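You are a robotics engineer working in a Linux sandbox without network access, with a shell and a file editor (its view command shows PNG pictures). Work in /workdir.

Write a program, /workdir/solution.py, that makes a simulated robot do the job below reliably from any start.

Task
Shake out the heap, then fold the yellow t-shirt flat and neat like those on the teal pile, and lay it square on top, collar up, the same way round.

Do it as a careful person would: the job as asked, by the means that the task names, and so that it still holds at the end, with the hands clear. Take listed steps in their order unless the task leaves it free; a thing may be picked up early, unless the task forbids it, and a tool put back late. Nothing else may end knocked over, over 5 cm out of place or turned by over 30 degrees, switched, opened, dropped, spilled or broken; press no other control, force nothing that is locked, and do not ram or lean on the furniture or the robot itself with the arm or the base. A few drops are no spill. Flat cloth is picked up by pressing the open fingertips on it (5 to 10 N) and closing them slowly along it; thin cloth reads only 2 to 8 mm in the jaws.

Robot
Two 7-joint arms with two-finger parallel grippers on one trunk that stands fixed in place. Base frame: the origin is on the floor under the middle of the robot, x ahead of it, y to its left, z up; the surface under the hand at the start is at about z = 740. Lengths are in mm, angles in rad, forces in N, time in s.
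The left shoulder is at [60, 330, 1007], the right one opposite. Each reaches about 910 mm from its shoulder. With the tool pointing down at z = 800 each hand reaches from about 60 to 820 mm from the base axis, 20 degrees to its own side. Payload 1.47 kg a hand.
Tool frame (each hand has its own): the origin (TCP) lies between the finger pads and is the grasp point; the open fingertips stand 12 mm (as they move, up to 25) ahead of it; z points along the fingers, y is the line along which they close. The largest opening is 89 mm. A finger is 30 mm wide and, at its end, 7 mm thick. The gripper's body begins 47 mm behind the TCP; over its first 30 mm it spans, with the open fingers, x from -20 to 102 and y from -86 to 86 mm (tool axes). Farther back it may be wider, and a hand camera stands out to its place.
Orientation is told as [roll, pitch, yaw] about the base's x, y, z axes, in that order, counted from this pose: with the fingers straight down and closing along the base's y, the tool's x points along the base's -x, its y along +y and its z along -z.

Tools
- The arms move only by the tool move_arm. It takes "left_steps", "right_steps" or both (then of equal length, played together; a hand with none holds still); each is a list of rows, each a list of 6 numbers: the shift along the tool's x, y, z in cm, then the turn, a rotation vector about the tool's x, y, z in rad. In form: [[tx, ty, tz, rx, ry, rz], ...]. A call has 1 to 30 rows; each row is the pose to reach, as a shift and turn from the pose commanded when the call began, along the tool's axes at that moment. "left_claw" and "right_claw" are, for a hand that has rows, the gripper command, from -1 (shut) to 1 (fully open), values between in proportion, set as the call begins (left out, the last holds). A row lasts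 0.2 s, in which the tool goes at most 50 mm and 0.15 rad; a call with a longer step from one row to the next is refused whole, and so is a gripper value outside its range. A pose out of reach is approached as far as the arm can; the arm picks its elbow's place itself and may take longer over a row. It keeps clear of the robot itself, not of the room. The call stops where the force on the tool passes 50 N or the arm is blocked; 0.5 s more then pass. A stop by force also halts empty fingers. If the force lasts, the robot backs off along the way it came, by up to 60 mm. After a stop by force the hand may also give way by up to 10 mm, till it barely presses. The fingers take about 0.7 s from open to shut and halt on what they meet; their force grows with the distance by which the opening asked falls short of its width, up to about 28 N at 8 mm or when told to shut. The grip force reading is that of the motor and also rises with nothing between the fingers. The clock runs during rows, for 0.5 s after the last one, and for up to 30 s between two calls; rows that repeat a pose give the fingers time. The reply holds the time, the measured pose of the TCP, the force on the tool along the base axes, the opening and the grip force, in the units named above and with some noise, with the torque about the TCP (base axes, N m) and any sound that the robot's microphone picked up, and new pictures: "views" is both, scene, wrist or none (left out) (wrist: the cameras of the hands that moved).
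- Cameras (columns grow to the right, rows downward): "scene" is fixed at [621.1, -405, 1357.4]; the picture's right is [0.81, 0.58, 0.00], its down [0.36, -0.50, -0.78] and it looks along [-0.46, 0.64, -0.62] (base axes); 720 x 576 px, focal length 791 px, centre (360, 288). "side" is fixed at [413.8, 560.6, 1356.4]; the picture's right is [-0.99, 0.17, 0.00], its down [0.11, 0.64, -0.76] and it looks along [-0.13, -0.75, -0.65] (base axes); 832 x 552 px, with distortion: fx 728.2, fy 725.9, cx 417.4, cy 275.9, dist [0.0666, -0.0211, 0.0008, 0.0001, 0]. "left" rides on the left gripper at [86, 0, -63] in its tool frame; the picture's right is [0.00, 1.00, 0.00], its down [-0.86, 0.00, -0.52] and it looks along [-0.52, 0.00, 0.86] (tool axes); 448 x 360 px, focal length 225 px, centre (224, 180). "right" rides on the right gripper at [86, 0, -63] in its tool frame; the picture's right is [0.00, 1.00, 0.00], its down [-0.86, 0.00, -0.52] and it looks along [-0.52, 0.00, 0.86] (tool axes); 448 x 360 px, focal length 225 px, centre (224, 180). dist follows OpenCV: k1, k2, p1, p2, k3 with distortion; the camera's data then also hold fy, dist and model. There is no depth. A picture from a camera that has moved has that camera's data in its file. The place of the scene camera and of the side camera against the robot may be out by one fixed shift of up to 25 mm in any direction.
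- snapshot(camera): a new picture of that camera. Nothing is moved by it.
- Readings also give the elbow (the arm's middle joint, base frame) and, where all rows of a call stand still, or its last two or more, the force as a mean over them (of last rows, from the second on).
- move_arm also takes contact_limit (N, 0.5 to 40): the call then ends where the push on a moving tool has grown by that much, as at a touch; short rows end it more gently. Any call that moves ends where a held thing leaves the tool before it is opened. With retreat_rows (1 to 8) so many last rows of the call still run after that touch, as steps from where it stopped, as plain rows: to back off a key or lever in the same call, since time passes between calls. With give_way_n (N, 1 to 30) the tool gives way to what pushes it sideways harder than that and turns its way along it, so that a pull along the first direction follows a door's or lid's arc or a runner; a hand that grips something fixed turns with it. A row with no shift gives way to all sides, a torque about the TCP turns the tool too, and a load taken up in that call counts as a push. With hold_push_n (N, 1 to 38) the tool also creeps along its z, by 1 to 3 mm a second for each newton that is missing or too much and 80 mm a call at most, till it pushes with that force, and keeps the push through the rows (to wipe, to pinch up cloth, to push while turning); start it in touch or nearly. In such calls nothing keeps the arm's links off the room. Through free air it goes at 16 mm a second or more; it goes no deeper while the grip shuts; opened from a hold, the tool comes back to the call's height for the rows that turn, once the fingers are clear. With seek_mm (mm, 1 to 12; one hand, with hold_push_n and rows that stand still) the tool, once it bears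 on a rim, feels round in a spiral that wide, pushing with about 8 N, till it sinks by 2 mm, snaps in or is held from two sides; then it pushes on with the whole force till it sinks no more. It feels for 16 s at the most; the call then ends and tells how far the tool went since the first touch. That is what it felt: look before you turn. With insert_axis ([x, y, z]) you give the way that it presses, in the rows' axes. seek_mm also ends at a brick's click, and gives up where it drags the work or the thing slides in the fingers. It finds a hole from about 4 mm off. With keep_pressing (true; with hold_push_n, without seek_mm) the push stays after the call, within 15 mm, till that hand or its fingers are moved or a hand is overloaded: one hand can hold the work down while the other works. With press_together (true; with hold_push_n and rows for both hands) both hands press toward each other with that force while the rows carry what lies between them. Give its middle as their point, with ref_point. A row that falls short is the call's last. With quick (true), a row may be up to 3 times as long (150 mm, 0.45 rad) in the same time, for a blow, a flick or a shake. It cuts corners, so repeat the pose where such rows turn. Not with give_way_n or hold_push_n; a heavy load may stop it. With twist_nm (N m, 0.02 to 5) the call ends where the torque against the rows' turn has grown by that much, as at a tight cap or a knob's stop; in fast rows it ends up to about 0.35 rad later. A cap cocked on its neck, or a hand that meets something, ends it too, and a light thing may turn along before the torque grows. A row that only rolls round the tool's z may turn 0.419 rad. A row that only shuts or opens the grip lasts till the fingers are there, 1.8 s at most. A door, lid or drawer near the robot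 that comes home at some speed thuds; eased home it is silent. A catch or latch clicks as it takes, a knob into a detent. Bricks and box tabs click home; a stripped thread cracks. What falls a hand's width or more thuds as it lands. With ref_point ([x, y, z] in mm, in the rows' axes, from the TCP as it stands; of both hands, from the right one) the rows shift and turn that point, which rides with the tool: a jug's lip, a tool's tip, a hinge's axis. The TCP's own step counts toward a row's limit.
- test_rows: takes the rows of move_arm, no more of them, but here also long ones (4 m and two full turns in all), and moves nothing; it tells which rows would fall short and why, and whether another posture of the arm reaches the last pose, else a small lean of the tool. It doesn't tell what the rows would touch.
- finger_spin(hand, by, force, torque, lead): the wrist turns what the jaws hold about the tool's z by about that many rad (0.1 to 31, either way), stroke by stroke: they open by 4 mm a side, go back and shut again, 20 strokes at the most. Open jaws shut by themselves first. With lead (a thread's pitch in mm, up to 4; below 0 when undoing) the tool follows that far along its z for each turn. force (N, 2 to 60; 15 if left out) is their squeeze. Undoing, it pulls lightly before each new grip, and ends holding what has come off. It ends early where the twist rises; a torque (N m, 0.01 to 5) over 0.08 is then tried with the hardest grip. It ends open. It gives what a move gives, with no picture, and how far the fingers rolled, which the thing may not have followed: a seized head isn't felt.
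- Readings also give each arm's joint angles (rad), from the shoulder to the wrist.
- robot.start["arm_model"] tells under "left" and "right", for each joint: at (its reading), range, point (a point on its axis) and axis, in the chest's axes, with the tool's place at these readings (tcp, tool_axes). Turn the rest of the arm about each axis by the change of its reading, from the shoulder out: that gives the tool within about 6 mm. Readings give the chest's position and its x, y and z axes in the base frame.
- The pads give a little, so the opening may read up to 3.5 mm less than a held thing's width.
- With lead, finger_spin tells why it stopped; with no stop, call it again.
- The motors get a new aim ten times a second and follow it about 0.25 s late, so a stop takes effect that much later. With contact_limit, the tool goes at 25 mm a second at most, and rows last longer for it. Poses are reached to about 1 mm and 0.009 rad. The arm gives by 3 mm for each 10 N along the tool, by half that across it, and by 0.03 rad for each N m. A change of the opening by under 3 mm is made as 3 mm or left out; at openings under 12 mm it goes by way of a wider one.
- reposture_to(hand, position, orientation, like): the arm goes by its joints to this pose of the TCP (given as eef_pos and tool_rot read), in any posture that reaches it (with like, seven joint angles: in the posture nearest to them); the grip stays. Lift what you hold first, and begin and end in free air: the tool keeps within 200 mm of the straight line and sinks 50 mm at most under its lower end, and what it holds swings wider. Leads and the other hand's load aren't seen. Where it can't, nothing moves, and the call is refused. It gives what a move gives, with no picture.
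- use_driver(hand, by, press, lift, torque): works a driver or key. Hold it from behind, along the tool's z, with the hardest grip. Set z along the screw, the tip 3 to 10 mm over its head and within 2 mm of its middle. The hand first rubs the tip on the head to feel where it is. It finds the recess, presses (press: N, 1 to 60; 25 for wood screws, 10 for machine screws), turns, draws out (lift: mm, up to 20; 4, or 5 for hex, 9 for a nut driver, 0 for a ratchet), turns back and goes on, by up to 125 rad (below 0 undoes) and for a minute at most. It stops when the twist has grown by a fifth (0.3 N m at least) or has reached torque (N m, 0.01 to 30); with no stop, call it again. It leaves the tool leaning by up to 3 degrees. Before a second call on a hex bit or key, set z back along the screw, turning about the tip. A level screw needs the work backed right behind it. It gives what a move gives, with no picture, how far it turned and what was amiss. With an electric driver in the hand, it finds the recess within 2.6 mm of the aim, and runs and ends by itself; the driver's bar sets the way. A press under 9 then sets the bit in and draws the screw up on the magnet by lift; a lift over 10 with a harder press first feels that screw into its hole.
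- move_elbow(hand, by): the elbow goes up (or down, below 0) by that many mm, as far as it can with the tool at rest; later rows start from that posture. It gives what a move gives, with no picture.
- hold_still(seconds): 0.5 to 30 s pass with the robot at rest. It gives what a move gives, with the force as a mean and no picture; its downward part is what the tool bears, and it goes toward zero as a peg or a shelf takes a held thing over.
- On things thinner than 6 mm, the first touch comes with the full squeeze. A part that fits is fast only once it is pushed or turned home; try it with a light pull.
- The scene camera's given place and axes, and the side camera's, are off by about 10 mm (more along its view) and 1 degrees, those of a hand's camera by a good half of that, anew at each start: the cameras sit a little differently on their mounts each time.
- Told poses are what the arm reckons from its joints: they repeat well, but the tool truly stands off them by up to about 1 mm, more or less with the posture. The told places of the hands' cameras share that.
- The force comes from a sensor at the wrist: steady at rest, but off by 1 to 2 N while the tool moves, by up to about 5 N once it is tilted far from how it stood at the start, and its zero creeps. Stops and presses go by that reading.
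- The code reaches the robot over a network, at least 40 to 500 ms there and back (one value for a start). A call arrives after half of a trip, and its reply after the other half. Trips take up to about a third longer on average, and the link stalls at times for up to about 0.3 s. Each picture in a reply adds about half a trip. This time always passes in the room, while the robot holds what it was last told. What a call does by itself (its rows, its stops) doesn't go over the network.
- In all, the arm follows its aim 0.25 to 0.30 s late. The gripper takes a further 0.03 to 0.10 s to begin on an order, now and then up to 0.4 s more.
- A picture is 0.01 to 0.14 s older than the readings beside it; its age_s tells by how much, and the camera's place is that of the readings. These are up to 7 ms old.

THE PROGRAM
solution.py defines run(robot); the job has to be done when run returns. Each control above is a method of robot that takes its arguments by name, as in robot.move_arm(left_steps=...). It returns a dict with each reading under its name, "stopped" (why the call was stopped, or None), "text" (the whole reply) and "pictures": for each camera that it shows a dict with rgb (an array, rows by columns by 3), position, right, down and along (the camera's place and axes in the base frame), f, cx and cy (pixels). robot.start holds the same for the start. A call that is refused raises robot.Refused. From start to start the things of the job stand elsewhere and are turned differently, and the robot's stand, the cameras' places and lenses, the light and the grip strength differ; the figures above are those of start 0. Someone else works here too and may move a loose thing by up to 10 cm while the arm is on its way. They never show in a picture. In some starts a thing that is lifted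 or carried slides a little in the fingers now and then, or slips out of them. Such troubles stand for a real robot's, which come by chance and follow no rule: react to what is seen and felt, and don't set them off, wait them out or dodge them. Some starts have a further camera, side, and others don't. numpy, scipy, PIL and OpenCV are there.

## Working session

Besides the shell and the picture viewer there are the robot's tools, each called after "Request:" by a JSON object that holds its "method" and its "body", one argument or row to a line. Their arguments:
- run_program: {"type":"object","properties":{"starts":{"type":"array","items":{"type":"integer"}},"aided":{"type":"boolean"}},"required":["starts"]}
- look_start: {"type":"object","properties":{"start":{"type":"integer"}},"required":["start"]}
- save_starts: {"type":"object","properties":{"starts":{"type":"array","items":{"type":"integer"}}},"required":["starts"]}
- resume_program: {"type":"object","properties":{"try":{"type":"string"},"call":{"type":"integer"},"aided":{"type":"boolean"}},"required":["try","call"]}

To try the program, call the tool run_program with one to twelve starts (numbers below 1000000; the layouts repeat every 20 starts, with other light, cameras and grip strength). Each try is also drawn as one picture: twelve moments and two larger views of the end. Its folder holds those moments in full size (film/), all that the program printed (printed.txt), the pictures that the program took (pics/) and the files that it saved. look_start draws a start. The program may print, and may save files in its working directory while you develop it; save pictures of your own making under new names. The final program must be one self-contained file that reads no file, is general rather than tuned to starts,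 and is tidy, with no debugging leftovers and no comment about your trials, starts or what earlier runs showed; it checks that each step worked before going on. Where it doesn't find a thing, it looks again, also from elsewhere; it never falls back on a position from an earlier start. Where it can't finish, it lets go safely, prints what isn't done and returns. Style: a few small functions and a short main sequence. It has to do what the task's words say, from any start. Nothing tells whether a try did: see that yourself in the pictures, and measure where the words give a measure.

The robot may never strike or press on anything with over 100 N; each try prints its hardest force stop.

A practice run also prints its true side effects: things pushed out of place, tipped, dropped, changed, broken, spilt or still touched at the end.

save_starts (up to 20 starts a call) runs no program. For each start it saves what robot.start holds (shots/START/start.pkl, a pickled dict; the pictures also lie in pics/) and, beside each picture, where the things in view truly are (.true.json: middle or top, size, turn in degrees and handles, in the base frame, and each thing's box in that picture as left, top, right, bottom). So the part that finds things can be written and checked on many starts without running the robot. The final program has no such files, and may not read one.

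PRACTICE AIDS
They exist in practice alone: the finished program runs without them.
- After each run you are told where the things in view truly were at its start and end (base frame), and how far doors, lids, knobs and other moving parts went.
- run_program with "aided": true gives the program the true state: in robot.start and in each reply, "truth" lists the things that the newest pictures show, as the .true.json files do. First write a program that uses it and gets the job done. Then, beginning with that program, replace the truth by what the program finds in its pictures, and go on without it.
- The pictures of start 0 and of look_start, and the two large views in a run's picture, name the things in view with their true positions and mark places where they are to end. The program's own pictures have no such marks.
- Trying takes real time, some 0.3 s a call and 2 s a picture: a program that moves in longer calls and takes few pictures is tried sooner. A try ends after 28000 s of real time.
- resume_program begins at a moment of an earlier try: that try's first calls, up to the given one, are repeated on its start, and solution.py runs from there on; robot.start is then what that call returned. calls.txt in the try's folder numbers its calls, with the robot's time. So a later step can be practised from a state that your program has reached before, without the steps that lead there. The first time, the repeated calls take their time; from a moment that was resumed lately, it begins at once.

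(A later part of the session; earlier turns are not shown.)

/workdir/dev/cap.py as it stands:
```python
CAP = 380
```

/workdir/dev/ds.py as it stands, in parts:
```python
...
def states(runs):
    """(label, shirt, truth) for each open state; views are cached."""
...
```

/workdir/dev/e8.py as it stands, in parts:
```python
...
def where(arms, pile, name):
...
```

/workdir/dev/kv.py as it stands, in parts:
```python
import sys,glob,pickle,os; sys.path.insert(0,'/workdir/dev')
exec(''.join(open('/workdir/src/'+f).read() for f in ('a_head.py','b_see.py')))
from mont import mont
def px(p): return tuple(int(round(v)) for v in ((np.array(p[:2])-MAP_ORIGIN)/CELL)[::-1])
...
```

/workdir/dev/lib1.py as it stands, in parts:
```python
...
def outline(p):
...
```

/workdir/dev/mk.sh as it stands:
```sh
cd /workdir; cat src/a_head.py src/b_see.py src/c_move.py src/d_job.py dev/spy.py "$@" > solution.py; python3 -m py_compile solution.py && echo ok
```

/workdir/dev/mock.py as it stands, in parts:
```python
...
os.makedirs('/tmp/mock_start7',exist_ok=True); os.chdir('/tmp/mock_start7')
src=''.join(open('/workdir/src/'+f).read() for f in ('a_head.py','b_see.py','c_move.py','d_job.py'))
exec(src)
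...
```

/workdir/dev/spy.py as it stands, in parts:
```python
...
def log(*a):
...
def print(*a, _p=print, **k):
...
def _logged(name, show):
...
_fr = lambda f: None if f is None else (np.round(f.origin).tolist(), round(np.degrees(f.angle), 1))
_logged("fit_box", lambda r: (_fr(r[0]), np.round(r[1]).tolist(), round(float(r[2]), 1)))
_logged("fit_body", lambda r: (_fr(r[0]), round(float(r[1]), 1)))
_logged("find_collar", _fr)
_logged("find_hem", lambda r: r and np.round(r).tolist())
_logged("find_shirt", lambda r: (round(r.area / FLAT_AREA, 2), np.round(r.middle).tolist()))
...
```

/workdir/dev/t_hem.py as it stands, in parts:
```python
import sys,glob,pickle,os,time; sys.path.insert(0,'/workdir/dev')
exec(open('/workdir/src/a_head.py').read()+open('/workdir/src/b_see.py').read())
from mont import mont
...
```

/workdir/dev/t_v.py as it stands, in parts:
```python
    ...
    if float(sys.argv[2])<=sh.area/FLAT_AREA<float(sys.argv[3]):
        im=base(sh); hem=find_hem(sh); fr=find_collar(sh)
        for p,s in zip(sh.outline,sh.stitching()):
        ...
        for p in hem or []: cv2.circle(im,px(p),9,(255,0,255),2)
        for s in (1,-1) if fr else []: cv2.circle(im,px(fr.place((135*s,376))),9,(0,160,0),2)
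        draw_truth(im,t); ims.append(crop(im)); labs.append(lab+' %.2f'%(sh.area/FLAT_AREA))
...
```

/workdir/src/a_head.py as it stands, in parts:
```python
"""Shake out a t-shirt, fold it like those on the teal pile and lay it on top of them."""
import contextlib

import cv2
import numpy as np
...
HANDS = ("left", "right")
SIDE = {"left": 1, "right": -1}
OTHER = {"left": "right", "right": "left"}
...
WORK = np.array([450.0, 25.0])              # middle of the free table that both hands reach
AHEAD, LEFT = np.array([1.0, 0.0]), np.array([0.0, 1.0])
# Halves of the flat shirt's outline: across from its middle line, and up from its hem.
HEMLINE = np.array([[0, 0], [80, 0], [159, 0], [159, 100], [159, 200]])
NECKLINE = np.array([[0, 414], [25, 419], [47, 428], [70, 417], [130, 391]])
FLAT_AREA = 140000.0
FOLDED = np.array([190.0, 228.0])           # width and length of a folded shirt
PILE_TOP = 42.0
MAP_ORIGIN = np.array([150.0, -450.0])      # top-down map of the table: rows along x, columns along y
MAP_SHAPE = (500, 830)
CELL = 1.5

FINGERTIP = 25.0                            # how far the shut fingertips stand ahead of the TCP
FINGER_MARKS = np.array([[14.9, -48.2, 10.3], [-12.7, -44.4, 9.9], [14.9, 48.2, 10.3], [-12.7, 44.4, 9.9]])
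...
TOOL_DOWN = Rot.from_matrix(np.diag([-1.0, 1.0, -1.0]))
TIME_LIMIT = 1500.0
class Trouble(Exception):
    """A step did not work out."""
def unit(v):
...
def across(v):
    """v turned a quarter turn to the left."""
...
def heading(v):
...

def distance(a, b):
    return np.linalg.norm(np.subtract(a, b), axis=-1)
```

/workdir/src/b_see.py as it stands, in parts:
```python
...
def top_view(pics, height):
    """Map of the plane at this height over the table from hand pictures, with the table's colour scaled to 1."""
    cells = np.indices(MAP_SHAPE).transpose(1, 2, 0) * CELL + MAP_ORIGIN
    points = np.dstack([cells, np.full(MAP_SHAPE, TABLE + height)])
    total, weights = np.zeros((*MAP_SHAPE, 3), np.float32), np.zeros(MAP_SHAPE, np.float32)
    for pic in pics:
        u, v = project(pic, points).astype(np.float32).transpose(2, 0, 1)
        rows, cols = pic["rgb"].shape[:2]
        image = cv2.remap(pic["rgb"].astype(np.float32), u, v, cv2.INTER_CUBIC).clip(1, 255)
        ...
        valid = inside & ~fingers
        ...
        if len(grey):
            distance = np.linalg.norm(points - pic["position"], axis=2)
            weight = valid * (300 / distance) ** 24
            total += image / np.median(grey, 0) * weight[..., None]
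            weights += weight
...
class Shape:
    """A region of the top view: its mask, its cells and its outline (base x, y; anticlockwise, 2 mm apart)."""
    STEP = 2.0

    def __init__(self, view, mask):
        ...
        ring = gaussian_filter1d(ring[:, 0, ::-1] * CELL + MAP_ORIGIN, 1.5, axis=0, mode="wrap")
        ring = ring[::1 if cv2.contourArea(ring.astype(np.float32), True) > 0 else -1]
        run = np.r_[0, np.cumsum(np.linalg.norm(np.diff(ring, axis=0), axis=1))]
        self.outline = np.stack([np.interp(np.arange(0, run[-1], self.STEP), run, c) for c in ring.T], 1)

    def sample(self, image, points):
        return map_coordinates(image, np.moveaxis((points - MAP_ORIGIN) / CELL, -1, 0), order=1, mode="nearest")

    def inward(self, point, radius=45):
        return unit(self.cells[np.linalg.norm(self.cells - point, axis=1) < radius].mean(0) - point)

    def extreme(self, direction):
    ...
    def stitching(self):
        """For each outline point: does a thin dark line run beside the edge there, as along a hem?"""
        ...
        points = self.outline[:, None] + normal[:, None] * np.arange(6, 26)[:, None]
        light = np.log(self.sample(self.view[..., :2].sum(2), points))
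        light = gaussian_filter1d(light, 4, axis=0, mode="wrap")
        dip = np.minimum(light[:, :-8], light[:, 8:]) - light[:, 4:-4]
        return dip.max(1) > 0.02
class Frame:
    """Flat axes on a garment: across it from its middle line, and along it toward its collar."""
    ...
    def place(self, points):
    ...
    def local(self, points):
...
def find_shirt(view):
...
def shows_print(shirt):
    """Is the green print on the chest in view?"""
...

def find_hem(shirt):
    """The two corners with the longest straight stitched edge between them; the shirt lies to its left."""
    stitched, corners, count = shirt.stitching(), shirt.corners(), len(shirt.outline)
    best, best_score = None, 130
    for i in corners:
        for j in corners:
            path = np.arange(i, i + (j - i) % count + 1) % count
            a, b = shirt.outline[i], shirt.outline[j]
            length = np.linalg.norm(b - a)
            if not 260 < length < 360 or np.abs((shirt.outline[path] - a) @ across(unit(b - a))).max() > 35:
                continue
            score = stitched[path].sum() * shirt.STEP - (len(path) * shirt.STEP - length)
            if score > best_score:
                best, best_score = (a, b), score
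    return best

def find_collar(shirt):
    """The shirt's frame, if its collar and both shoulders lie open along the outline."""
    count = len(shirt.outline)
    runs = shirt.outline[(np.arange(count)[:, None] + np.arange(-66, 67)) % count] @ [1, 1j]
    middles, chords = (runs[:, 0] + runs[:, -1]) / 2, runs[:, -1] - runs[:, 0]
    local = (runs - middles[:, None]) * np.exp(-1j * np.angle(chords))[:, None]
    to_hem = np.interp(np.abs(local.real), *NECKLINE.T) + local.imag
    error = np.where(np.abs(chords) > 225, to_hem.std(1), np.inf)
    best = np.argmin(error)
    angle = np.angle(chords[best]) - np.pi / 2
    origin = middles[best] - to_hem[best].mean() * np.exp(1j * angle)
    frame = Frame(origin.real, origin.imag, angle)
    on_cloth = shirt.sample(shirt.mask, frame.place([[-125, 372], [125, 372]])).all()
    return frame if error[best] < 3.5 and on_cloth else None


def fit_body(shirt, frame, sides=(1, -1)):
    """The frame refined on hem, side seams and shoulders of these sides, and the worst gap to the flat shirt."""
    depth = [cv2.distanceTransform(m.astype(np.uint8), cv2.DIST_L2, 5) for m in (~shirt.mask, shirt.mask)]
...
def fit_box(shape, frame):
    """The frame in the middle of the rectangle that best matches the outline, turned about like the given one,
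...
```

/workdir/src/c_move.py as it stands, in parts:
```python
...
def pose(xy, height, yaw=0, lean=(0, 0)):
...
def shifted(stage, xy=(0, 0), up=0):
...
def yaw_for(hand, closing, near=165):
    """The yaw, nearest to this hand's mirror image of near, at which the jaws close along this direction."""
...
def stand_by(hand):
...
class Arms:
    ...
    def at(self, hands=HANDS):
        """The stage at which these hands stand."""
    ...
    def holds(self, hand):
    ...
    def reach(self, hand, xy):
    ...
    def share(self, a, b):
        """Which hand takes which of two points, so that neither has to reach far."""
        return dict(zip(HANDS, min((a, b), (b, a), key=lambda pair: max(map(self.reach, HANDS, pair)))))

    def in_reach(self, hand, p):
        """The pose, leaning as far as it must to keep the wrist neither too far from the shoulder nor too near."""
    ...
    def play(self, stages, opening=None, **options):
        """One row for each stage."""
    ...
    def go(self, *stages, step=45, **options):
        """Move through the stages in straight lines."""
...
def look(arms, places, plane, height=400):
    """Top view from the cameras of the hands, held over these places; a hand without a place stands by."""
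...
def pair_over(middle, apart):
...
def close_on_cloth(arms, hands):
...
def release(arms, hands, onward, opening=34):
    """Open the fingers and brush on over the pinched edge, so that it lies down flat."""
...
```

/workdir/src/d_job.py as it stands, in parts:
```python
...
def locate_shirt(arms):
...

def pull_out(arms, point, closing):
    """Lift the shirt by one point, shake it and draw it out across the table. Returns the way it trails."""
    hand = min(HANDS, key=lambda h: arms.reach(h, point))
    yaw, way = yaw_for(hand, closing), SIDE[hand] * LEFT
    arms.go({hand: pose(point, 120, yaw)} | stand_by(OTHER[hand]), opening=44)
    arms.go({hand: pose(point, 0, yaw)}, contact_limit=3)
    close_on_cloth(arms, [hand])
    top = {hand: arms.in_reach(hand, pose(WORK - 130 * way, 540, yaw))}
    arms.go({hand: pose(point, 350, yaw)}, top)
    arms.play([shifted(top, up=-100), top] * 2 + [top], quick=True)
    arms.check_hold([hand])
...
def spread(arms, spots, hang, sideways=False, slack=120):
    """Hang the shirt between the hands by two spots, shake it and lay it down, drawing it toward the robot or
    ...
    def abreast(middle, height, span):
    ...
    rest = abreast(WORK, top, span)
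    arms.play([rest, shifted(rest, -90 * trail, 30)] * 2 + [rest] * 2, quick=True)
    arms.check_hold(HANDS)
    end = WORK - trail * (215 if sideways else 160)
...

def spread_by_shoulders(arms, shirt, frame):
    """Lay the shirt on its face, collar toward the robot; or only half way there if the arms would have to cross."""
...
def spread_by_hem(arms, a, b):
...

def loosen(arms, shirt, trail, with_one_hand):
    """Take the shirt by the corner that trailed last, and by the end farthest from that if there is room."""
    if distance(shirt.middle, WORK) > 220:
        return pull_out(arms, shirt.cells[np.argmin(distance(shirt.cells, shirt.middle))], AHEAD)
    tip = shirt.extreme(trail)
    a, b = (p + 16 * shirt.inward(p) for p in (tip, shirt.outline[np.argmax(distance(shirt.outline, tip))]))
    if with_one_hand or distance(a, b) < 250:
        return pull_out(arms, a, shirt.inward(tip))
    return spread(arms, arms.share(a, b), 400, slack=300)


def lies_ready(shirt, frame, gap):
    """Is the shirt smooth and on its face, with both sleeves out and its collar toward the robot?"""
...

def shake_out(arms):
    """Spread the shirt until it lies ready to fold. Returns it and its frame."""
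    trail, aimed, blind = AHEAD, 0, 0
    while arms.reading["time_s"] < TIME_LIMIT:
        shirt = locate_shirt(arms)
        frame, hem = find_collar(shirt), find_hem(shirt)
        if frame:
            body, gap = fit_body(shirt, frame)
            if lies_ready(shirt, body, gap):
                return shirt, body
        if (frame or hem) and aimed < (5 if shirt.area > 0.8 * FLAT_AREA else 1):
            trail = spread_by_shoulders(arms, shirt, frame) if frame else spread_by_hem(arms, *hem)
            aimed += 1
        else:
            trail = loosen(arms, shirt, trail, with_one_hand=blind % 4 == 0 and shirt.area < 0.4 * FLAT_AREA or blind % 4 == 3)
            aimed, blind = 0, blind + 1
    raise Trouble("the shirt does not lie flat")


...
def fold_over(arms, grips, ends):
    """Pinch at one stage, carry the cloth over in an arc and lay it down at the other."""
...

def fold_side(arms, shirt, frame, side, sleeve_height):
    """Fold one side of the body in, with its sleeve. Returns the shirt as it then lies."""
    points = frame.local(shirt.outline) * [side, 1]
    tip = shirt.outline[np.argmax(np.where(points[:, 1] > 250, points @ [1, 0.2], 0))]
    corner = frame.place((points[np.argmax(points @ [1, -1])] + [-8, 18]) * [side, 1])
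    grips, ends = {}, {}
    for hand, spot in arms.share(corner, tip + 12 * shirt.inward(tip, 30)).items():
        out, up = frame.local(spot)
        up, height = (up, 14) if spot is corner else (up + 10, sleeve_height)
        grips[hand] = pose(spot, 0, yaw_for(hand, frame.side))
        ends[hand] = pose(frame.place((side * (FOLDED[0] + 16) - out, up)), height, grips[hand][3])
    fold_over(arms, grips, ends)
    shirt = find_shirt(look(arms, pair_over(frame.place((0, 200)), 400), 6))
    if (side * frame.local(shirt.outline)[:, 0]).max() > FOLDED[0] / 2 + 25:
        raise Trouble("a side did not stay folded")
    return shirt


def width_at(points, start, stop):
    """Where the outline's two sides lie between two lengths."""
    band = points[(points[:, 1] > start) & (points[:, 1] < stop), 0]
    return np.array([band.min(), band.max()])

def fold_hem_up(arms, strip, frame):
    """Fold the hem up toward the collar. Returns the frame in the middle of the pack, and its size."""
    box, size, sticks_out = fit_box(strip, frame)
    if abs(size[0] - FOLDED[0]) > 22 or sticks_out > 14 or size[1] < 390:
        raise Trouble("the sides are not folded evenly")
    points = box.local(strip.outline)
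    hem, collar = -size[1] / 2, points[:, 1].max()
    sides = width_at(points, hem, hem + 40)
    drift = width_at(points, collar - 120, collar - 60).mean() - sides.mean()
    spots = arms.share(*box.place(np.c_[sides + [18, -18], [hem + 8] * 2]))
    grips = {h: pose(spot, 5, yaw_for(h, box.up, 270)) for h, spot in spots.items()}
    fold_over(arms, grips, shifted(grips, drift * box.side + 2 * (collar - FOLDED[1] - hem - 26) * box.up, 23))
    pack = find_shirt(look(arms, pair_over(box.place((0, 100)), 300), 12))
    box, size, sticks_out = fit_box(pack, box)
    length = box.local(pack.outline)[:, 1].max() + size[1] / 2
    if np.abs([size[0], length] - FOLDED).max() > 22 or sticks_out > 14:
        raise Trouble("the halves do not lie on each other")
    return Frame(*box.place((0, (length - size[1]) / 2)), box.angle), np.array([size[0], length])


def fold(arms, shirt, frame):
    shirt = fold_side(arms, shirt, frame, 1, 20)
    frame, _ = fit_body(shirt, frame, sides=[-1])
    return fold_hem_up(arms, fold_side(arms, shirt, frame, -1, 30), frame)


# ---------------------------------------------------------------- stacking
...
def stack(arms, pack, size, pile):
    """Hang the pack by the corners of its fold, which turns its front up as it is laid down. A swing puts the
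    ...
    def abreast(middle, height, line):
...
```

```bash
cd /workdir; mkdir -p old/v14; cp src/*.py old/v14/; python3 - <<'EOF'
import re
def sub(path, old, new):
    s=open(path).read(); assert s.count(old)==1,(path,old,s.count(old)); open(path,'w').write(s.replace(old,new))
def swap(path, name, new):
    s=open(path).read()
    m=re.search(r'^def %s\(.*?(?=^def |^class |^# ---|\Z)'%name,s,re.S|re.M); assert m,name
    open(path,'w').write(s[:m.start()]+(new.strip('\n')+'\n\n\n' if new else '')+s[m.end():])
A,B,C,D=['src/'+f for f in ('a_head.py','b_see.py','c_move.py','d_job.py')]
sub(A,'''HEMLINE = np.array([[0, 0], [80, 0], [159, 0], [159, 100], [159, 200]])
NECKLINE = np.array([[0, 414], [25, 419], [47, 428], [70, 417], [130, 391]])
FLAT_AREA = 140000.0
FOLDED = np.array([190.0, 228.0]) ''','''HEMLINE = np.array([[0, 0], [154, 0], [154, 200]])
NECKLINE = np.array([[0, 414], [15, 415.5], [30, 420], [46, 429], [64, 419], [146, 386]])
FLAT_AREA = 140000.0
FOLDED = np.array([182.0, 226.0]) ''')
sub(A,'''CELL = 1.5
''','''CELL = 1.5
STEP = 2.0                                  # between the points of an outline
''')
sub(A,'''def distance(a, b):
    return np.linalg.norm(np.subtract(a, b), axis=-1)
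''','''def distance(a, b):
    return np.linalg.norm(np.subtract(a, b), axis=-1)


def mirrored(half):
    return np.vstack([half[:0:-1] * [-1, 1], half])


def evenly(line):
    """Points along a line, one step apart."""
    run = np.r_[0, np.cumsum(distance(line[1:], line[:-1]))]
    return np.stack([np.interp(np.arange(0, run[-1], STEP), run, c) for c in line.T], 1)


''')
sub(B,'''anticlockwise, 2 mm apart)."""
    STEP = 2.0
''','''anticlockwise)."""
''')
sub(B,'''        ring = ring[::1 if cv2.contourArea(ring.astype(np.float32), True) > 0 else -1]
        run = np.r_[0, np.cumsum(np.linalg.norm(np.diff(ring, axis=0), axis=1))]
        self.outline = np.stack([np.interp(np.arange(0, run[-1], self.STEP), run, c) for c in ring.T], 1)

    def sample(self, image, points):
        return map_coordinates(image, np.moveaxis((points - MAP_ORIGIN) / CELL, -1, 0), order=1, mode="nearest")

    def inward(self, point, radius=45):
        return unit(self.cells[np.linalg.norm(self.cells - point, axis=1) < radius].mean(0) - point)
''','''        self.outline = evenly(ring[::1 if cv2.contourArea(ring.astype(np.float32), True) > 0 else -1])

    def inward(self, point, radius=40):
        return unit(self.cells[distance(self.cells, point) < radius].mean(0) - point)
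''')
sub(B,'''        light = np.log(self.sample(self.view[..., :2].sum(2), points))
        light = gaussian_filter1d(light, 4, axis=0, mode="wrap")
''','''        light = map_coordinates(self.view[..., :2].sum(2), np.moveaxis((points - MAP_ORIGIN) / CELL, -1, 0), order=1, mode="nearest")
        light = gaussian_filter1d(np.log(light), 4, axis=0, mode="wrap")
''')
sub(B,'''            distance = np.linalg.norm(points - pic["position"], axis=2)
            weight = valid * (300 / distance) ** 24
''','''            weight = valid * (300 / distance(points, pic["position"])) ** 24
''')
swap(B,'find_hem','''
def find_hem(shirt):
    """The two corners with the longest straight stitched edge between them; the shirt lies to its left."""
    stitched, corners, count = shirt.stitching(), shirt.corners(), len(shirt.outline)
    best, best_score = None, 130
    for i, j in itertools.permutations(corners, 2):
        path = np.arange(i, i + (j - i) % count + 1) % count
        a, b = shirt.outline[i], shirt.outline[j]
        straight = np.abs((shirt.outline[path] - a) @ across(unit(b - a))).max() < 35
        score = distance(a, b) - STEP * np.sum(~stitched[path])
        if straight and 230 < distance(a, b) < 345 and score > best_score:
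            best, best_score = (a, b), score
    return best if shirt.area > 0.5 * FLAT_AREA else None
''')
swap(B,'find_collar','''
def find_collar(shirt):
    """A spot on each shoulder and the neck between them, if they lie open along the outline."""
    def directions(line):
        return gaussian_filter1d(np.diff(line, axis=0), 2, axis=0, mode="wrap") @ [1, 1j]

    count, errors = len(shirt.outline), []
    runs = directions(shirt.outline)[(np.arange(count)[:, None] + np.arange(-66, 66)) % (count - 1)]
    for stretch in (0.91, 1.09):
        pattern = directions(evenly(mirrored(NECKLINE) * [stretch, -1]))
        turns = runs / pattern[len(pattern) // 2 - 66:][:132]
        errors.append(np.angle(turns / turns.mean(1, keepdims=True), deg=True).std(1))
    errors = np.min(errors, 0)
    a, neck, b = shirt.outline[(np.argmin(errors) + np.array([-75, 0, 75])) % count]
    if errors.min() > 12 or distance(a, b) < 235 or shirt.area < 0.35 * FLAT_AREA:
        return None
    return a + 11 * shirt.inward(a), neck, b + 11 * shirt.inward(b)
''')
swap(B,'fit_body','''
def flat_frame(shirt, hem, neck):
    """The shirt's frame, if it lies smooth with both sleeves out."""
    origin = np.mean(hem, 0)
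    frame = Frame(*origin, np.radians(heading(neck - origin)))
    points = frame.local(shirt.outline)
    pattern = np.vstack([evenly(mirrored(half)) for half in (HEMLINE, NECKLINE)])
    gap = distance(pattern[:, None], points).min(1).max()
    return frame if gap < 24 and min(points[:, 0].max(), -points[:, 0].min()) > 183 else None
''')
sub(A,'import contextlib\n','import contextlib\nimport itertools\n')

sub(C,'''        """Which hand takes which of two points, so that neither has to reach far."""
        return dict(zip(HANDS, min((a, b), (b, a), key=lambda pair: max(map(self.reach, HANDS, pair)))))
''','''        """Which hand takes which of two points, so that the arms neither reach far nor cross much."""
        def effort(pair):
            return max(map(self.reach, HANDS, pair)) + 0.5 * max(0, (pair[1] - pair[0]) @ LEFT)
        return dict(zip(HANDS, min((a, b), (b, a), key=effort)))
''')
swap(C,'let_go','''
def draw_out(arms, hand):
    """Lift what one hand holds, shake it and draw it out across the table. Returns the way it trails."""
    here, way = arms.at()[hand], SIDE[hand] * LEFT
    top = {hand: arms.in_reach(hand, pose(WORK - 130 * way, 540, here[3]))}
    arms.go({hand: pose(here[:2], max(here[2], 350), here[3])}, top)
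    arms.play([shifted(top, up=-100), top] * 2 + [top], quick=True)
    arms.go({hand: pose(WORK - 100 * way, 400, here[3])}, {hand: pose(WORK + 250 * way, 20, here[3])})
    release(arms, [hand], way)
    return -way


def let_go(arms):
    """Lay down whatever is still held up, and lift the hands clear."""
    carrier = next((h for h, p in arms.at().items() if arms.holds(h) and p[2] > 120), None)
    for hand in sorted(HANDS, key=lambda h: h == carrier):
        with contextlib.suppress(Trouble):
            if hand == carrier:
                draw_out(arms, hand)
        with contextlib.suppress(Trouble):
            arms.play([arms.at([hand])] * 3, opening=60)
            arms.go(shifted(arms.at([hand]), up=80), stand_by(hand))
''')
swap(D,'pull_out','''
def pull_out(arms, point, closing):
    """Take the shirt by one point, however high it lies there, and draw it out."""
    hand = min(HANDS, key=lambda h: arms.reach(h, point))
    yaw = yaw_for(hand, closing)
    arms.go({hand: pose(point, 130, yaw)} | stand_by(OTHER[hand]), opening=44)
    arms.go({hand: pose(point, 0, yaw)}, contact_limit=3)
    close_on_cloth(arms, [hand])
    return draw_out(arms, hand)
''')
sub(D,'''    arms.play([rest, shifted(rest, -90 * trail, 30)] * 2 + [rest] * 2, quick=True)
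''','''    arms.play([rest, abreast(WORK + 90 * trail, top + 20, span)] * 2 + [rest] * 2, quick=True)
''')
swap(D,'spread_by_shoulders','''
def spread_by_shoulders(arms, shirt, a, b):
    """Lay the shirt on its face, collar toward the robot; or only half way there if the arms would have to cross."""
    left, right = (b, a) if shows_print(shirt) else (a, b)
    if unit(left - right) @ LEFT > -0.35:
        return spread(arms, {"left": left, "right": right}, 385)
    return spread(arms, arms.share(a, b), 385, sideways=True)
''')
swap(D,'loosen','''
def loosen(arms, shirt, trail, with_one_hand):
    """Take the shirt by the corner that trailed last, and by the end farthest from that if there is room."""
    if distance(shirt.middle, WORK) > 220:
        return pull_out(arms, shirt.cells[np.argmin(distance(shirt.cells, shirt.middle))], AHEAD)
    tip = shirt.extreme(trail)
    a, b = (p + 16 * shirt.inward(p) for p in (tip, shirt.outline[np.argmax(distance(shirt.outline, tip))]))
    if with_one_hand or distance(a, b) < 250 or shirt.area < 0.23 * FLAT_AREA:
        return pull_out(arms, a, shirt.inward(tip))
    return spread(arms, arms.share(a, b), 400, slack=300)
''')
swap(D,'lies_ready','')
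swap(D,'shake_out','''
def shake_out(arms):
    """Spread the shirt until it lies flat on its face, collar toward the robot. Returns it and its frame."""
    trail, aimed, blind = AHEAD, 0, 0
    while arms.reading["time_s"] < TIME_LIMIT:
        shirt = locate_shirt(arms)
        collar, hem = find_collar(shirt), find_hem(shirt)
        frame = collar and hem and flat_frame(shirt, hem, collar[1])
        if frame and frame.up @ AHEAD < -0.9 and not shows_print(shirt):
            return shirt, frame
        if (collar or hem) and aimed < 6:
            aimed, blind = aimed + 1, 0
            trail = spread_by_shoulders(arms, shirt, collar[0], collar[2]) if collar else spread_by_hem(arms, *hem)
        else:
            aimed, blind = 0, blind + 1
            trail = loosen(arms, shirt, trail, with_one_hand=blind % 5 == 0)
    raise Trouble("the shirt does not lie flat")
''')
swap(D,'fold_side','''
def fold_side(arms, shirt, frame, side, sleeve_height):
    """Fold one side of the body in by its hem's corner and its sleeve. Returns the shirt as it then lies."""
    points = frame.local(shirt.outline) * [side, 1]
    corner = points[np.argmax(points @ [1, -1])] + [-8, 18]
    tip = shirt.outline[np.argmax(np.where(points[:, 1] > 250, points @ [1, 0.2], 0))]
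    cuff = frame.local(tip + 12 * shirt.inward(tip, 30)) * [side, 1]
    # A drooping sleeve straightens as it is pulled, so its way is measured from the neck.
    cuff_end = pose(frame.place((side * (FOLDED[0] + 38 - distance(cuff, NECKLINE[0])), cuff[1] + 12)), sleeve_height)
    corner_end = pose(frame.place((side * (FOLDED[0] - corner[0]), corner[1])), 14)
    grips, ends = {}, {}
    for hand, spot in arms.share(*frame.place(np.array([corner, cuff]) * [side, 1])).items():
        yaw = yaw_for(hand, frame.side)
        grips[hand] = pose(spot, 0, yaw)
        ends[hand] = (cuff_end if frame.local(spot)[1] > 200 else corner_end) + pose((0, 0), 0, yaw)
    fold_over(arms, grips, ends)
    shirt = find_shirt(look(arms, pair_over(frame.place((0, 200)), 400), 6))
    if abs((side * frame.local(shirt.outline)[:, 0]).max() - FOLDED[0] / 2) > 24:
        raise Trouble("a side did not stay folded")
    return shirt
''')
swap(D,'width_at','')
swap(D,'fold_hem_up','''
def fold_hem_up(arms, strip, frame):
    """Fold the hem up toward the collar. Returns the frame in the middle of the pack, and its size."""
    points = frame.local(strip.outline)
    chest = points[np.abs(points[:, 1] - 330) < 40, 0]
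    middle, crease = (chest.min() + chest.max()) / 2, points[:, 1].max() - FOLDED[1]
    _, size, sticks_out = fit_box(strip, frame)
    if abs(size[0] - FOLDED[0]) > 18 or sticks_out > 14 or abs(middle) > 14 or size[1] < 390:
        raise Trouble("the sides are not folded evenly")
    corners = np.array([points[np.argmax(points @ [s, -1])] + [-15 * s, 6] for s in (1, -1)])
    grips, ends = {}, {}
    for hand, spot in arms.share(*frame.place(corners)).items():
        out, up = frame.local(spot)
        grips[hand] = pose(spot, 5, yaw_for(hand, frame.up, 270))
        ends[hand] = pose(frame.place((out + middle - corners[:, 0].mean(), 2 * crease - up - 36)), 28, grips[hand][3])
    fold_over(arms, grips, ends)
    pack = find_shirt(look(arms, pair_over(frame.place((0, 310)), 300), 12))
    box, size, sticks_out = fit_box(pack, frame)
    length = box.local(pack.outline)[:, 1].max() + size[1] / 2
    if np.abs([size[0], length] - FOLDED).max() > 18 or sticks_out > 14:
        raise Trouble("the halves do not lie on each other")
    return Frame(*box.place((0, (length - size[1]) / 2)), box.angle), np.array([size[0], length])
''')
swap(D,'fold','''
def fold(arms, shirt, frame):
    for side, sleeve_height in ((1, 20), (-1, 30)):
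        shirt = fold_side(arms, shirt, frame, side, sleeve_height)
    return fold_hem_up(arms, shirt, frame)
''')
sub('dev/spy.py','''_logged("fit_body", lambda r: (_fr(r[0]), round(float(r[1]), 1)))
_logged("find_collar", _fr)
''','''_logged("flat_frame", _fr)
_logged("find_collar", lambda r: r and np.round(r).tolist())
''')
sub('dev/kv.py',"for s in (1,-1) if fr else []: cv2.circle(im,px(fr.place((135*s,376))),9,(0,160,0),2)","for p in fr or []: cv2.circle(im,px(p),9,(0,160,0),2)")
sub('dev/t_v.py',"for s in (1,-1) if fr else []: cv2.circle(im,px(fr.place((135*s,376))),9,(0,160,0),2)","for p in fr or []: cv2.circle(im,px(p),9,(0,160,0),2)")
sub('dev/mock.py',"            R0=Rot","""            R00=Rot.from_euler('xyz',s.r[h+'_tool_rot'])*TOOL_DOWN
            for q,rr in zip(P[1:],R[1:]):
                ax=(R00*rr).apply([0,0,1]); wr=np.array(s.r[h+'_eef_pos'])+R00.apply(q)-247*ax-[60,SIDE[h]*330,1007]
                sp=np.hypot(wr@ax,np.linalg.norm(np.cross(wr,ax))-76)
                if not 165<sp<635: print('   REACH',h,round(sp))
            R0=Rot""")
EOF
cat > dev/t_det.py <<'EOF'
from ds import *
for lab,sh,t in states(sys.argv[1]):
    c,h=find_collar(sh),find_hem(sh); s=''
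    if c: s+=' collar %s'%('ok' if distance(c[1],t['neck'][:2])<20 else 'FALSE')
    if h:
        T=np.array(t['own_corners'])[:2,:2]; e=min(distance(h,T).max(),distance(h,T[::-1]).max()); s+=' hem %s %.0f len %.0f'%('ok' if e<40 else 'FALSE',e,distance(*h))
    if c and h:
        o=np.mean(h,0); F=Frame(*o,np.radians(heading(c[1]-o))); P=F.local(sh.outline)
        g=[distance(evenly(mirrored(x))[:,None],P).min(1).max() for x in (HEMLINE,NECKLINE)]
        s+=' gaps %.0f %.0f sleeves %.0f %.0f neck %.0f %s'%(*g,P[:,0].min(),P[:,0].max(),distance(o,c[1]),bool(flat_frame(sh,h,c[1])))
    if s or sh.area>.6*FLAT_AREA: print(lab,'%.2f'%(sh.area/FLAT_AREA),s)
EOF
cd dev; python3 t_det.py 014
```

```text
14:0 057 0.71  hem ok 6 len 316
14:0 158 0.40  collar ok
14:1 070 0.66  hem ok 20 len 309
14:1 110 0.76  collar ok
14:1 124 0.98  collar ok hem ok 9 len 286 gaps 12 8 sleeves -225 212 neck 413 True
14:1 136 1.00  collar ok hem ok 8 len 298 gaps 6 15 sleeves -216 239 neck 415 True
14:2 031 0.63  collar ok
14:2 044 0.73 
14:2 082 0.69  collar ok
14:2 122 0.66  hem ok 11 len 293
14:3 030 0.53  hem FALSE 245 len 245
14:3 145 0.63  collar ok
14:3 158 0.78  hem ok 7 len 305
14:4 057 0.59  hem ok 10 len 279
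14:4 137 0.57  collar FALSE hem FALSE 102 len 337 gaps 121 190 sleeves -113 220 neck 261 False
14:6 043 0.72  collar ok
14:6 057 0.98  collar ok hem ok 8 len 298 gaps 22 19 sleeves -232 209 neck 397 True
14:6 098 0.70  collar ok
14:6 111 0.79  hem ok 7 len 302
14:8 044 1.00  collar ok hem ok 8 len 309 gaps 10 22 sleeves -206 250 neck 407 True
14:8 058 0.98  collar ok hem ok 7 len 315 gaps 19 19 sleeves -205 232 neck 396 True
14:8 071 1.00  hem ok 5 len 310
14:8 111 0.72  hem ok 7 len 296
14:8 151 0.69  hem ok 8 len 307
14:9 044 0.77  hem ok 25 len 289
14:9 151 0.90  collar ok hem ok 9 len 301 gaps 26 45 sleeves -233 252 neck 374 False
14:9 165 1.04  collar ok hem ok 7 len 299 gaps 5 13 sleeves -229 248 neck 419 True
14:13 043 0.66  collar ok hem FALSE 255 len 328 gaps 77 158 sleeves -143 261 neck 269 False
14:13 057 0.98  collar ok hem ok 7 len 297 gaps 20 20 sleeves -216 223 neck 397 True
14:13 097 0.62  collar ok
14:13 111 0.97  collar ok hem ok 4 len 299 gaps 10 9 sleeves -214 199 neck 416 True
14:14 108 0.54  collar ok
14:14 134 0.41  collar ok
14:14 147 1.03  collar ok hem ok 9 len 304 gaps 9 12 sleeves -232 238 neck 405 True
14:17 044 0.69 
14:17 057 0.44  collar ok
14:17 071 0.96  collar ok hem ok 13 len 296 gaps 9 9 sleeves -193 196 neck 407 True
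14:18 031 0.75  collar ok
14:18 071 0.49  collar ok
14:18 084 0.73  hem ok 5 len 299
14:18 098 0.60  collar ok
```

```bash
cd /workdir; python3 - <<'EOF'
def sub(path, old, new):
    s=open(path).read(); assert s.count(old)==1,(path,old,s.count(old)); open(path,'w').write(s.replace(old,new))
sub('src/b_see.py','''    origin = np.mean(hem, 0)
    frame = Frame(*origin, np.radians(heading(neck - origin)))
''','''    up = unit(neck - np.mean(hem, 0))
    frame = Frame(*(neck - NECKLINE[0, 1] * up), np.radians(heading(up)))
''')
EOF
cd dev; python3 t_det.py 014 | grep gaps; cd ..; python3 dev/mock.py heap 014_start17/k017_open 014_start0/k057_open 014_start9/k044_open 014_start2/k082_open 014_start8/k044_open 014_start13/k111_open 014_start13/k120_side 014_start13/k129_side 014_start13/k140_half 014_start17/k103_pile 014_start17/k105_pile 014_start17/k118_end 014_start17/k118_end
```

```text
14:1 124 0.98  collar ok hem ok 9 len 286 gaps 12 8 sleeves -225 212 neck 413 True
14:1 136 1.00  collar ok hem ok 8 len 298 gaps 6 15 sleeves -216 239 neck 415 True
14:4 137 0.57  collar FALSE hem FALSE 102 len 337 gaps 121 190 sleeves -113 220 neck 261 False
14:6 057 0.98  collar ok hem ok 8 len 298 gaps 22 19 sleeves -232 209 neck 397 False
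14:8 044 1.00  collar ok hem ok 8 len 309 gaps 10 22 sleeves -206 250 neck 407 True
14:8 058 0.98  collar ok hem ok 7 len 315 gaps 19 19 sleeves -205 232 neck 396 True
14:9 151 0.90  collar ok hem ok 9 len 301 gaps 26 45 sleeves -233 252 neck 374 False
14:9 165 1.04  collar ok hem ok 7 len 299 gaps 5 13 sleeves -229 248 neck 419 True
14:13 043 0.66  collar ok hem FALSE 255 len 328 gaps 77 158 sleeves -143 261 neck 269 False
14:13 057 0.98  collar ok hem ok 7 len 297 gaps 20 20 sleeves -216 223 neck 397 False
14:13 111 0.97  collar ok hem ok 4 len 299 gaps 10 9 sleeves -214 199 neck 416 True
14:14 147 1.03  collar ok hem ok 9 len 304 gaps 9 12 sleeves -232 238 neck 405 True
14:17 071 0.96  collar ok hem ok 13 len 296 gaps 9 9 sleeves -193 196 neck 407 True
4 locate_shirt/look/go [450 338 321  90   0 -31] [ 450 -288  321  -90    0   31]
6 loosen/pull_out/go [512   8 130  82   0   0] [ 360 -430  280  -90    0    0]
7 loosen/pull_out/go [512   8   0  82   0   0] [ 360 -430  280  -90    0    0]
8 loosen/pull_out/close_on_cloth [512   8  -6  82   0   0] [ 360 -430  280  -90    0    0]
10 loosen/pull_out/close_on_cloth [512   8  -6  82   0   0] [ 360 -430  280  -90    0    0]
13 loosen/pull_out/draw_out/go [ 450 -105  540   82   19  -21] [ 360 -430  280  -90    0    0]
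14 loosen/pull_out/draw_out [ 450 -105  540   82   19  -21] [ 360 -430  280  -90    0    0]
18 loosen/pull_out/draw_out/go [450 275  20  82   0   0] [ 360 -430  280  -90    0    0]
19 loosen/pull_out/draw_out/release [450 275  20  82   0   0] [ 360 -430  280  -90    0    0]
21 loosen/pull_out/draw_out/release/go [450 315  90  82   0   0] [ 360 -430  280  -90    0    0]
22 locate_shirt/look/go [450 338 321  90   0 -31] [ 450 -288  321  -90    0   31]
25 loosen/spread/pinch/go [441 301   9  75   0   0] [ 363   11    9 -105    0    0]
26 loosen/spread/pinch/close_on_cloth [441 301   3  75   0   0] [ 363   11    3 -105    0    0]
27 loosen/spread/pinch/close_on_cloth [441 301   3  75   0   0] [ 363   11    3 -105    0    0]
30 loosen/spread/go [450 163 435  90   0   0] [ 450 -113  435  -90    0    0]
35 loosen/spread/go [450 315 435  90   0   0] [ 450 -265  435  -90    0    0]
36 loosen/spread [450 312 435  90   0   0] [ 450 -262  435  -90    0    0]
41 loosen/spread/go [290 312   5  90  -8   1] [ 290 -262    5  -90   -6   -2]
42 loosen/spread/release [290 312   5  90  -8   1] [ 290 -262    5  -90   -6   -2]
44 loosen/spread/release/go [250 312  75  90 -10   1] [ 250 -262   75  -90   -8   -2]
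46 locate_shirt/look/go [450 338 321  90   0 -31] [ 450 -288  321  -90    0   31]
52 spread_by_hem/spread/pinch/go [527 184   9  92   0   0] [ 538  -95    9 -268    0    0]
53 spread_by_hem/spread/pinch/close_on_cloth [527 184   3  92   0   0] [ 538  -95    3 -268    0    0]
54 spread_by_hem/spread/pinch/close_on_cloth [527 184   3  92   0   0] [ 538  -95    3 -268    0    0]
58 spread_by_hem/spread/go [323  25 455 180   0   0] [ 577   25  455 -180   18   12]
61 spread_by_hem/spread/go [250  25 455 180   0   0] [ 650   25  455 -180   27   17]
62 spread_by_hem/spread [253  25 455 180   0   0] [ 647   25  455 -180   27   17]
67 spread_by_hem/spread/go [253 240   5 180  -9   4] [ 647  240    5 -180   23   22]
68 spread_by_hem/spread/release [253 240   5 180  -9   4] [ 647  240    5 -180   23   22]
70 spread_by_hem/spread/release/go [253 280  75 180  -9   4] [ 647  280   75 -180   28   28]
74 locate_shirt/look/go [450 338 321  90   0 -31] [ 450 -288  321  -90    0   31]
78 spread_by_hem/spread/pinch/go [534 230   9 185   0   0] [ 282  208    9 -175    0    0]
79 spread_by_hem/spread/pinch/close_on_cloth [534 230   3 185   0   0] [ 282  208    3 -175    0    0]
80 spread_by_hem/spread/pinch/close_on_cloth [534 230   3 185   0   0] [ 282  208    3 -175    0    0]
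83 spread_by_hem/spread/go [564  25 455 180  14  -8] [ 336   25  455 -180    0    0]
85 spread_by_hem/spread/go [636  25 455 180  23 -12] [ 264   25  455 -180    0    0]
87 spread_by_hem/spread [633  25 455 180  23 -12] [ 267   25  455 -180    0    0]
92 spread_by_hem/spread/go [ 633 -190    5  180   15  -13] [ 267 -190    5 -180   -3   -2]
93 spread_by_hem/spread/release [ 633 -190    5  180   15  -13] [ 267 -190    5 -180   -3   -2]
94 spread_by_hem/spread/release/go [ 633 -230   75  180   19  -18] [ 267 -230   75 -180   -3   -2]
98 locate_shirt/look/go [450 338 321  90   0 -31] [ 450 -288  321  -90    0   31]
103 spread_by_shoulders/spread/pinch/go [533  51   9 230   0   0] [ 359 -158    9 -130    0    0]
105 spread_by_shoulders/spread/pinch/close_on_cloth [533  51   3 230   0   0] [ 359 -158    3 -130    0    0]
106 spread_by_shoulders/spread/pinch/close_on_cloth [533  51   3 230   0   0] [ 359 -158    3 -130    0    0]
109 spread_by_shoulders/spread/go [573  25 420 180  10  -6] [ 327   25  420 -180    0    0]
111 spread_by_shoulders/spread/go [646  25 420 180  20 -10] [ 254   25  420 -180    0    0]
113 spread_by_shoulders/spread [643  25 420 180  19 -10] [ 257   25  420 -180    0    0]
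117 spread_by_shoulders/spread/go [ 643 -190    5  180   15  -13] [ 257 -190    5 -180   -3   -2]
118 spread_by_shoulders/spread/release [ 643 -190    5  180   15  -13] [ 257 -190    5 -180   -3   -2]
120 spread_by_shoulders/spread/release/go [ 643 -230   75  180   21  -19] [ 257 -230   75 -180   -5   -3]
123 locate_shirt/look/go [450 338 321  90   0 -31] [ 450 -288  321  -90    0   31]
127 spread_by_shoulders/spread/pinch/go [ 593 -127    9  183    2   -1] [ 332 -141    9 -177    0    0]
129 spread_by_shoulders/spread/pinch/close_on_cloth [ 593 -127    3  183    2   -1] [ 332 -141    3 -177    0    0]
130 spread_by_shoulders/spread/pinch/close_on_cloth [ 593 -127    3  183    2   -1] [ 332 -141    3 -177    0    0]
133 spread_by_shoulders/spread/go [450 143 420 270   0   0] [450 -93 420 -90   0   0]
136 spread_by_shoulders/spread/go [450 215 420 270   0   0] [ 450 -165  420  -90    0    0]
138 spread_by_shoulders/spread [450 212 420 270   0   0] [ 450 -162  420  -90    0    0]
142 spread_by_shoulders/spread/go [290 212   5 270  -2   1] [ 290 -162    5  -90    0    0]
143 spread_by_shoulders/spread/release [290 212   5 270  -2   1] [ 290 -162    5  -90    0    0]
145 spread_by_shoulders/spread/release/go [250 212  75 270  -3   2] [ 250 -162   75  -90    0    0]
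150 locate_shirt/look/go [450 338 321  90   0 -31] [ 450 -288  321  -90    0   31]
155 fold_side/fold_over/pinch/go [ 371 -160    9  178    0    0] [ 641 -124    9 -182    0    0]
156 fold_side/fold_over/pinch/close_on_cloth [ 371 -160    3  178    0    0] [ 641 -124    3 -182    0    0]
157 fold_side/fold_over/pinch/close_on_cloth [ 371 -160    3  178    0    0] [ 641 -124    3 -182    0    0]
160 fold_side/fold_over/go [365  35  20 178   0   0] [ 644  -20   14 -182    0    0]
160 fold_side/fold_over/release [365  35  20 178   0   0] [ 644  -20   14 -182    0    0]
162 fold_side/fold_over/release/go [365  75  90 178   0   0] [ 644   20   84 -182    0    0]
166 fold_side/look/go [460 252 281  90   0 -31] [ 460 -204  281  -90    0   31]
170 fold_side/fold_over/pinch/go [651 150   9 178   0   0] [ 367  229    9 -182    0    0]
171 fold_side/fold_over/pinch/close_on_cloth [651 150   3 178   0   0] [ 367  229    3 -182    0    0]
172 fold_side/fold_over/pinch/close_on_cloth [651 150   3 178   0   0] [ 367  229    3 -182    0    0]
175 fold_side/fold_over/go [649  70  14 178   0   0] [ 349   15   30 -182    0    0]
176 fold_side/fold_over/release [649  70  14 178   0   0] [ 349   15   30 -182    0    0]
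178 fold_side/fold_over/release/go [647  30  84 178   0   0] [ 347  -25  100 -182    0    0]
181 fold_side/look/go [460 252 281  90   0 -31] [ 460 -204  281  -90    0   31]
188 fold_hem_up/fold_over/pinch/go [655  92  14 268   0   0] [ 657  -54   14 -272    0    0]
189 fold_hem_up/fold_over/pinch/close_on_cloth [655  92   8 268   0   0] [ 657  -54    8 -272    0    0]
190 fold_hem_up/fold_over/pinch/close_on_cloth [655  92   8 268   0   0] [ 657  -54    8 -272    0    0]
194 fold_hem_up/fold_over/go [299  94  28 268   0   0] [ 289  -52   28 -272    0    0]
195 fold_hem_up/fold_over/release [299  94  28 268   0   0] [ 289  -52   28 -272    0    0]
197 fold_hem_up/fold_over/release/go [259  94  98 268   0   0] [ 249  -51   98 -272    0    0]
203 fold_hem_up/look/go [350 205 281  90   0 -31] [ 350 -151  281  -90    0   31]
205 look_at_pile/look/go [420 603 281  90   0 -31] [ 360 -430  280  -90    0    0]
206 look_at_pile/look/go [421 637 281  90   0 -31] [ 360 -430  280  -90    0    0]
212 pinch/go [455  88  21 267   0   0] [447 -66  21 -93   2  45]
213 pinch/close_on_cloth [455  88  15 267   0   0] [447 -66  15 -93   2  45]
214 pinch/close_on_cloth [455  88  15 267   0   0] [447 -66  15 -93   2  45]
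217 go [345  93 274 267   0   0] [337 -61 274 -93   2  45]
222 go [499 609 271 255   0   0] [ 458  460  271 -105   23   55]
223  [441 625 146 255   0   0] [ 400  476  146 -105   23   55]
225 go [353 649  54 255   0   0] [ 312  500   54 -105   14   49]
226 release [353 649  54 255   0   0] [ 312  500   54 -105   14   49]
228 release/go [314 659 124 255   0   0] [ 274  510  124 -105   14   49]
234 look_at_pile/look/go [421 638 281  90   0 -31] [ 360 -430  280  -90    0    0]
Starting over: the shirt does not lie square on the pile
235  [421 638 281  90   0 -31] [ 360 -430  280  -90    0    0]
237 go [360 430 280  90   0   0] [ 360 -430  280  -90    0    0]
238  [360 430 280  90   0   0] [ 360 -430  280  -90    0    0]
239 go [360 430 280  90   0   0] [ 360 -430  280  -90    0    0]
240 locate_shirt/look/go [450 338 321  90   0 -31] [ 450 -288  321  -90    0   31]
242 loosen/pull_out/go [410 543 130  90   0   0] [ 360 -430  280  -90    0    0]
243 loosen/pull_out/go [410 543   0  90   0   0] [ 360 -430  280  -90    0    0]
245 loosen/pull_out/close_on_cloth [410 543  -6  90   0   0] [ 360 -430  280  -90    0    0]
246 loosen/pull_out/close_on_cloth [410 543  -6  90   0   0] [ 360 -430  280  -90    0    0]
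251 loosen/pull_out/draw_out/go [ 450 -105  540   90   19  -21] [ 360 -430  280  -90    0    0]
253 loosen/pull_out/draw_out [ 450 -105  540   90   19  -21] [ 360 -430  280  -90    0    0]
256 loosen/pull_out/draw_out/go [450 275  20  90   0   0] [ 360 -430  280  -90    0    0]
257 loosen/pull_out/draw_out/release [450 275  20  90   0   0] [ 360 -430  280  -90    0    0]
259 loosen/pull_out/draw_out/release/go [450 315  90  90   0   0] [ 360 -430  280  -90    0    0]
261 locate_shirt/look/go [450 338 321  90   0 -31] [ 450 -288  321  -90    0   31]
end of pictures pop from empty list
2.2916595935821533
```

```bash
cd /workdir; sed -i 's/gap < 24 and/gap < 28 and/' src/b_see.py; echo "CAP = 520" > dev/cap.py; sh dev/mk.sh dev/cap.py; cat > dev/watch.py <<'EOF'
import sys,glob,time,collections,os
run,limit=sys.argv[1],int(sys.argv[2])
for _ in range(400):
    time.sleep(30)
    c=collections.Counter(l for f in glob.glob(f'/workdir/runs/{run}_*/log.txt') for l in open(f) if 'Starting over' in l)
    if c and max(c.values())>=limit: open('/workdir/STOP','w').close(); break
    if os.path.exists('/tmp/nowatch'): break
EOF
rm -f STOP /tmp/nowatch; nohup setsid python3 dev/watch.py 015 9 >/dev/null 2>&1 &
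```

```text
ok
```

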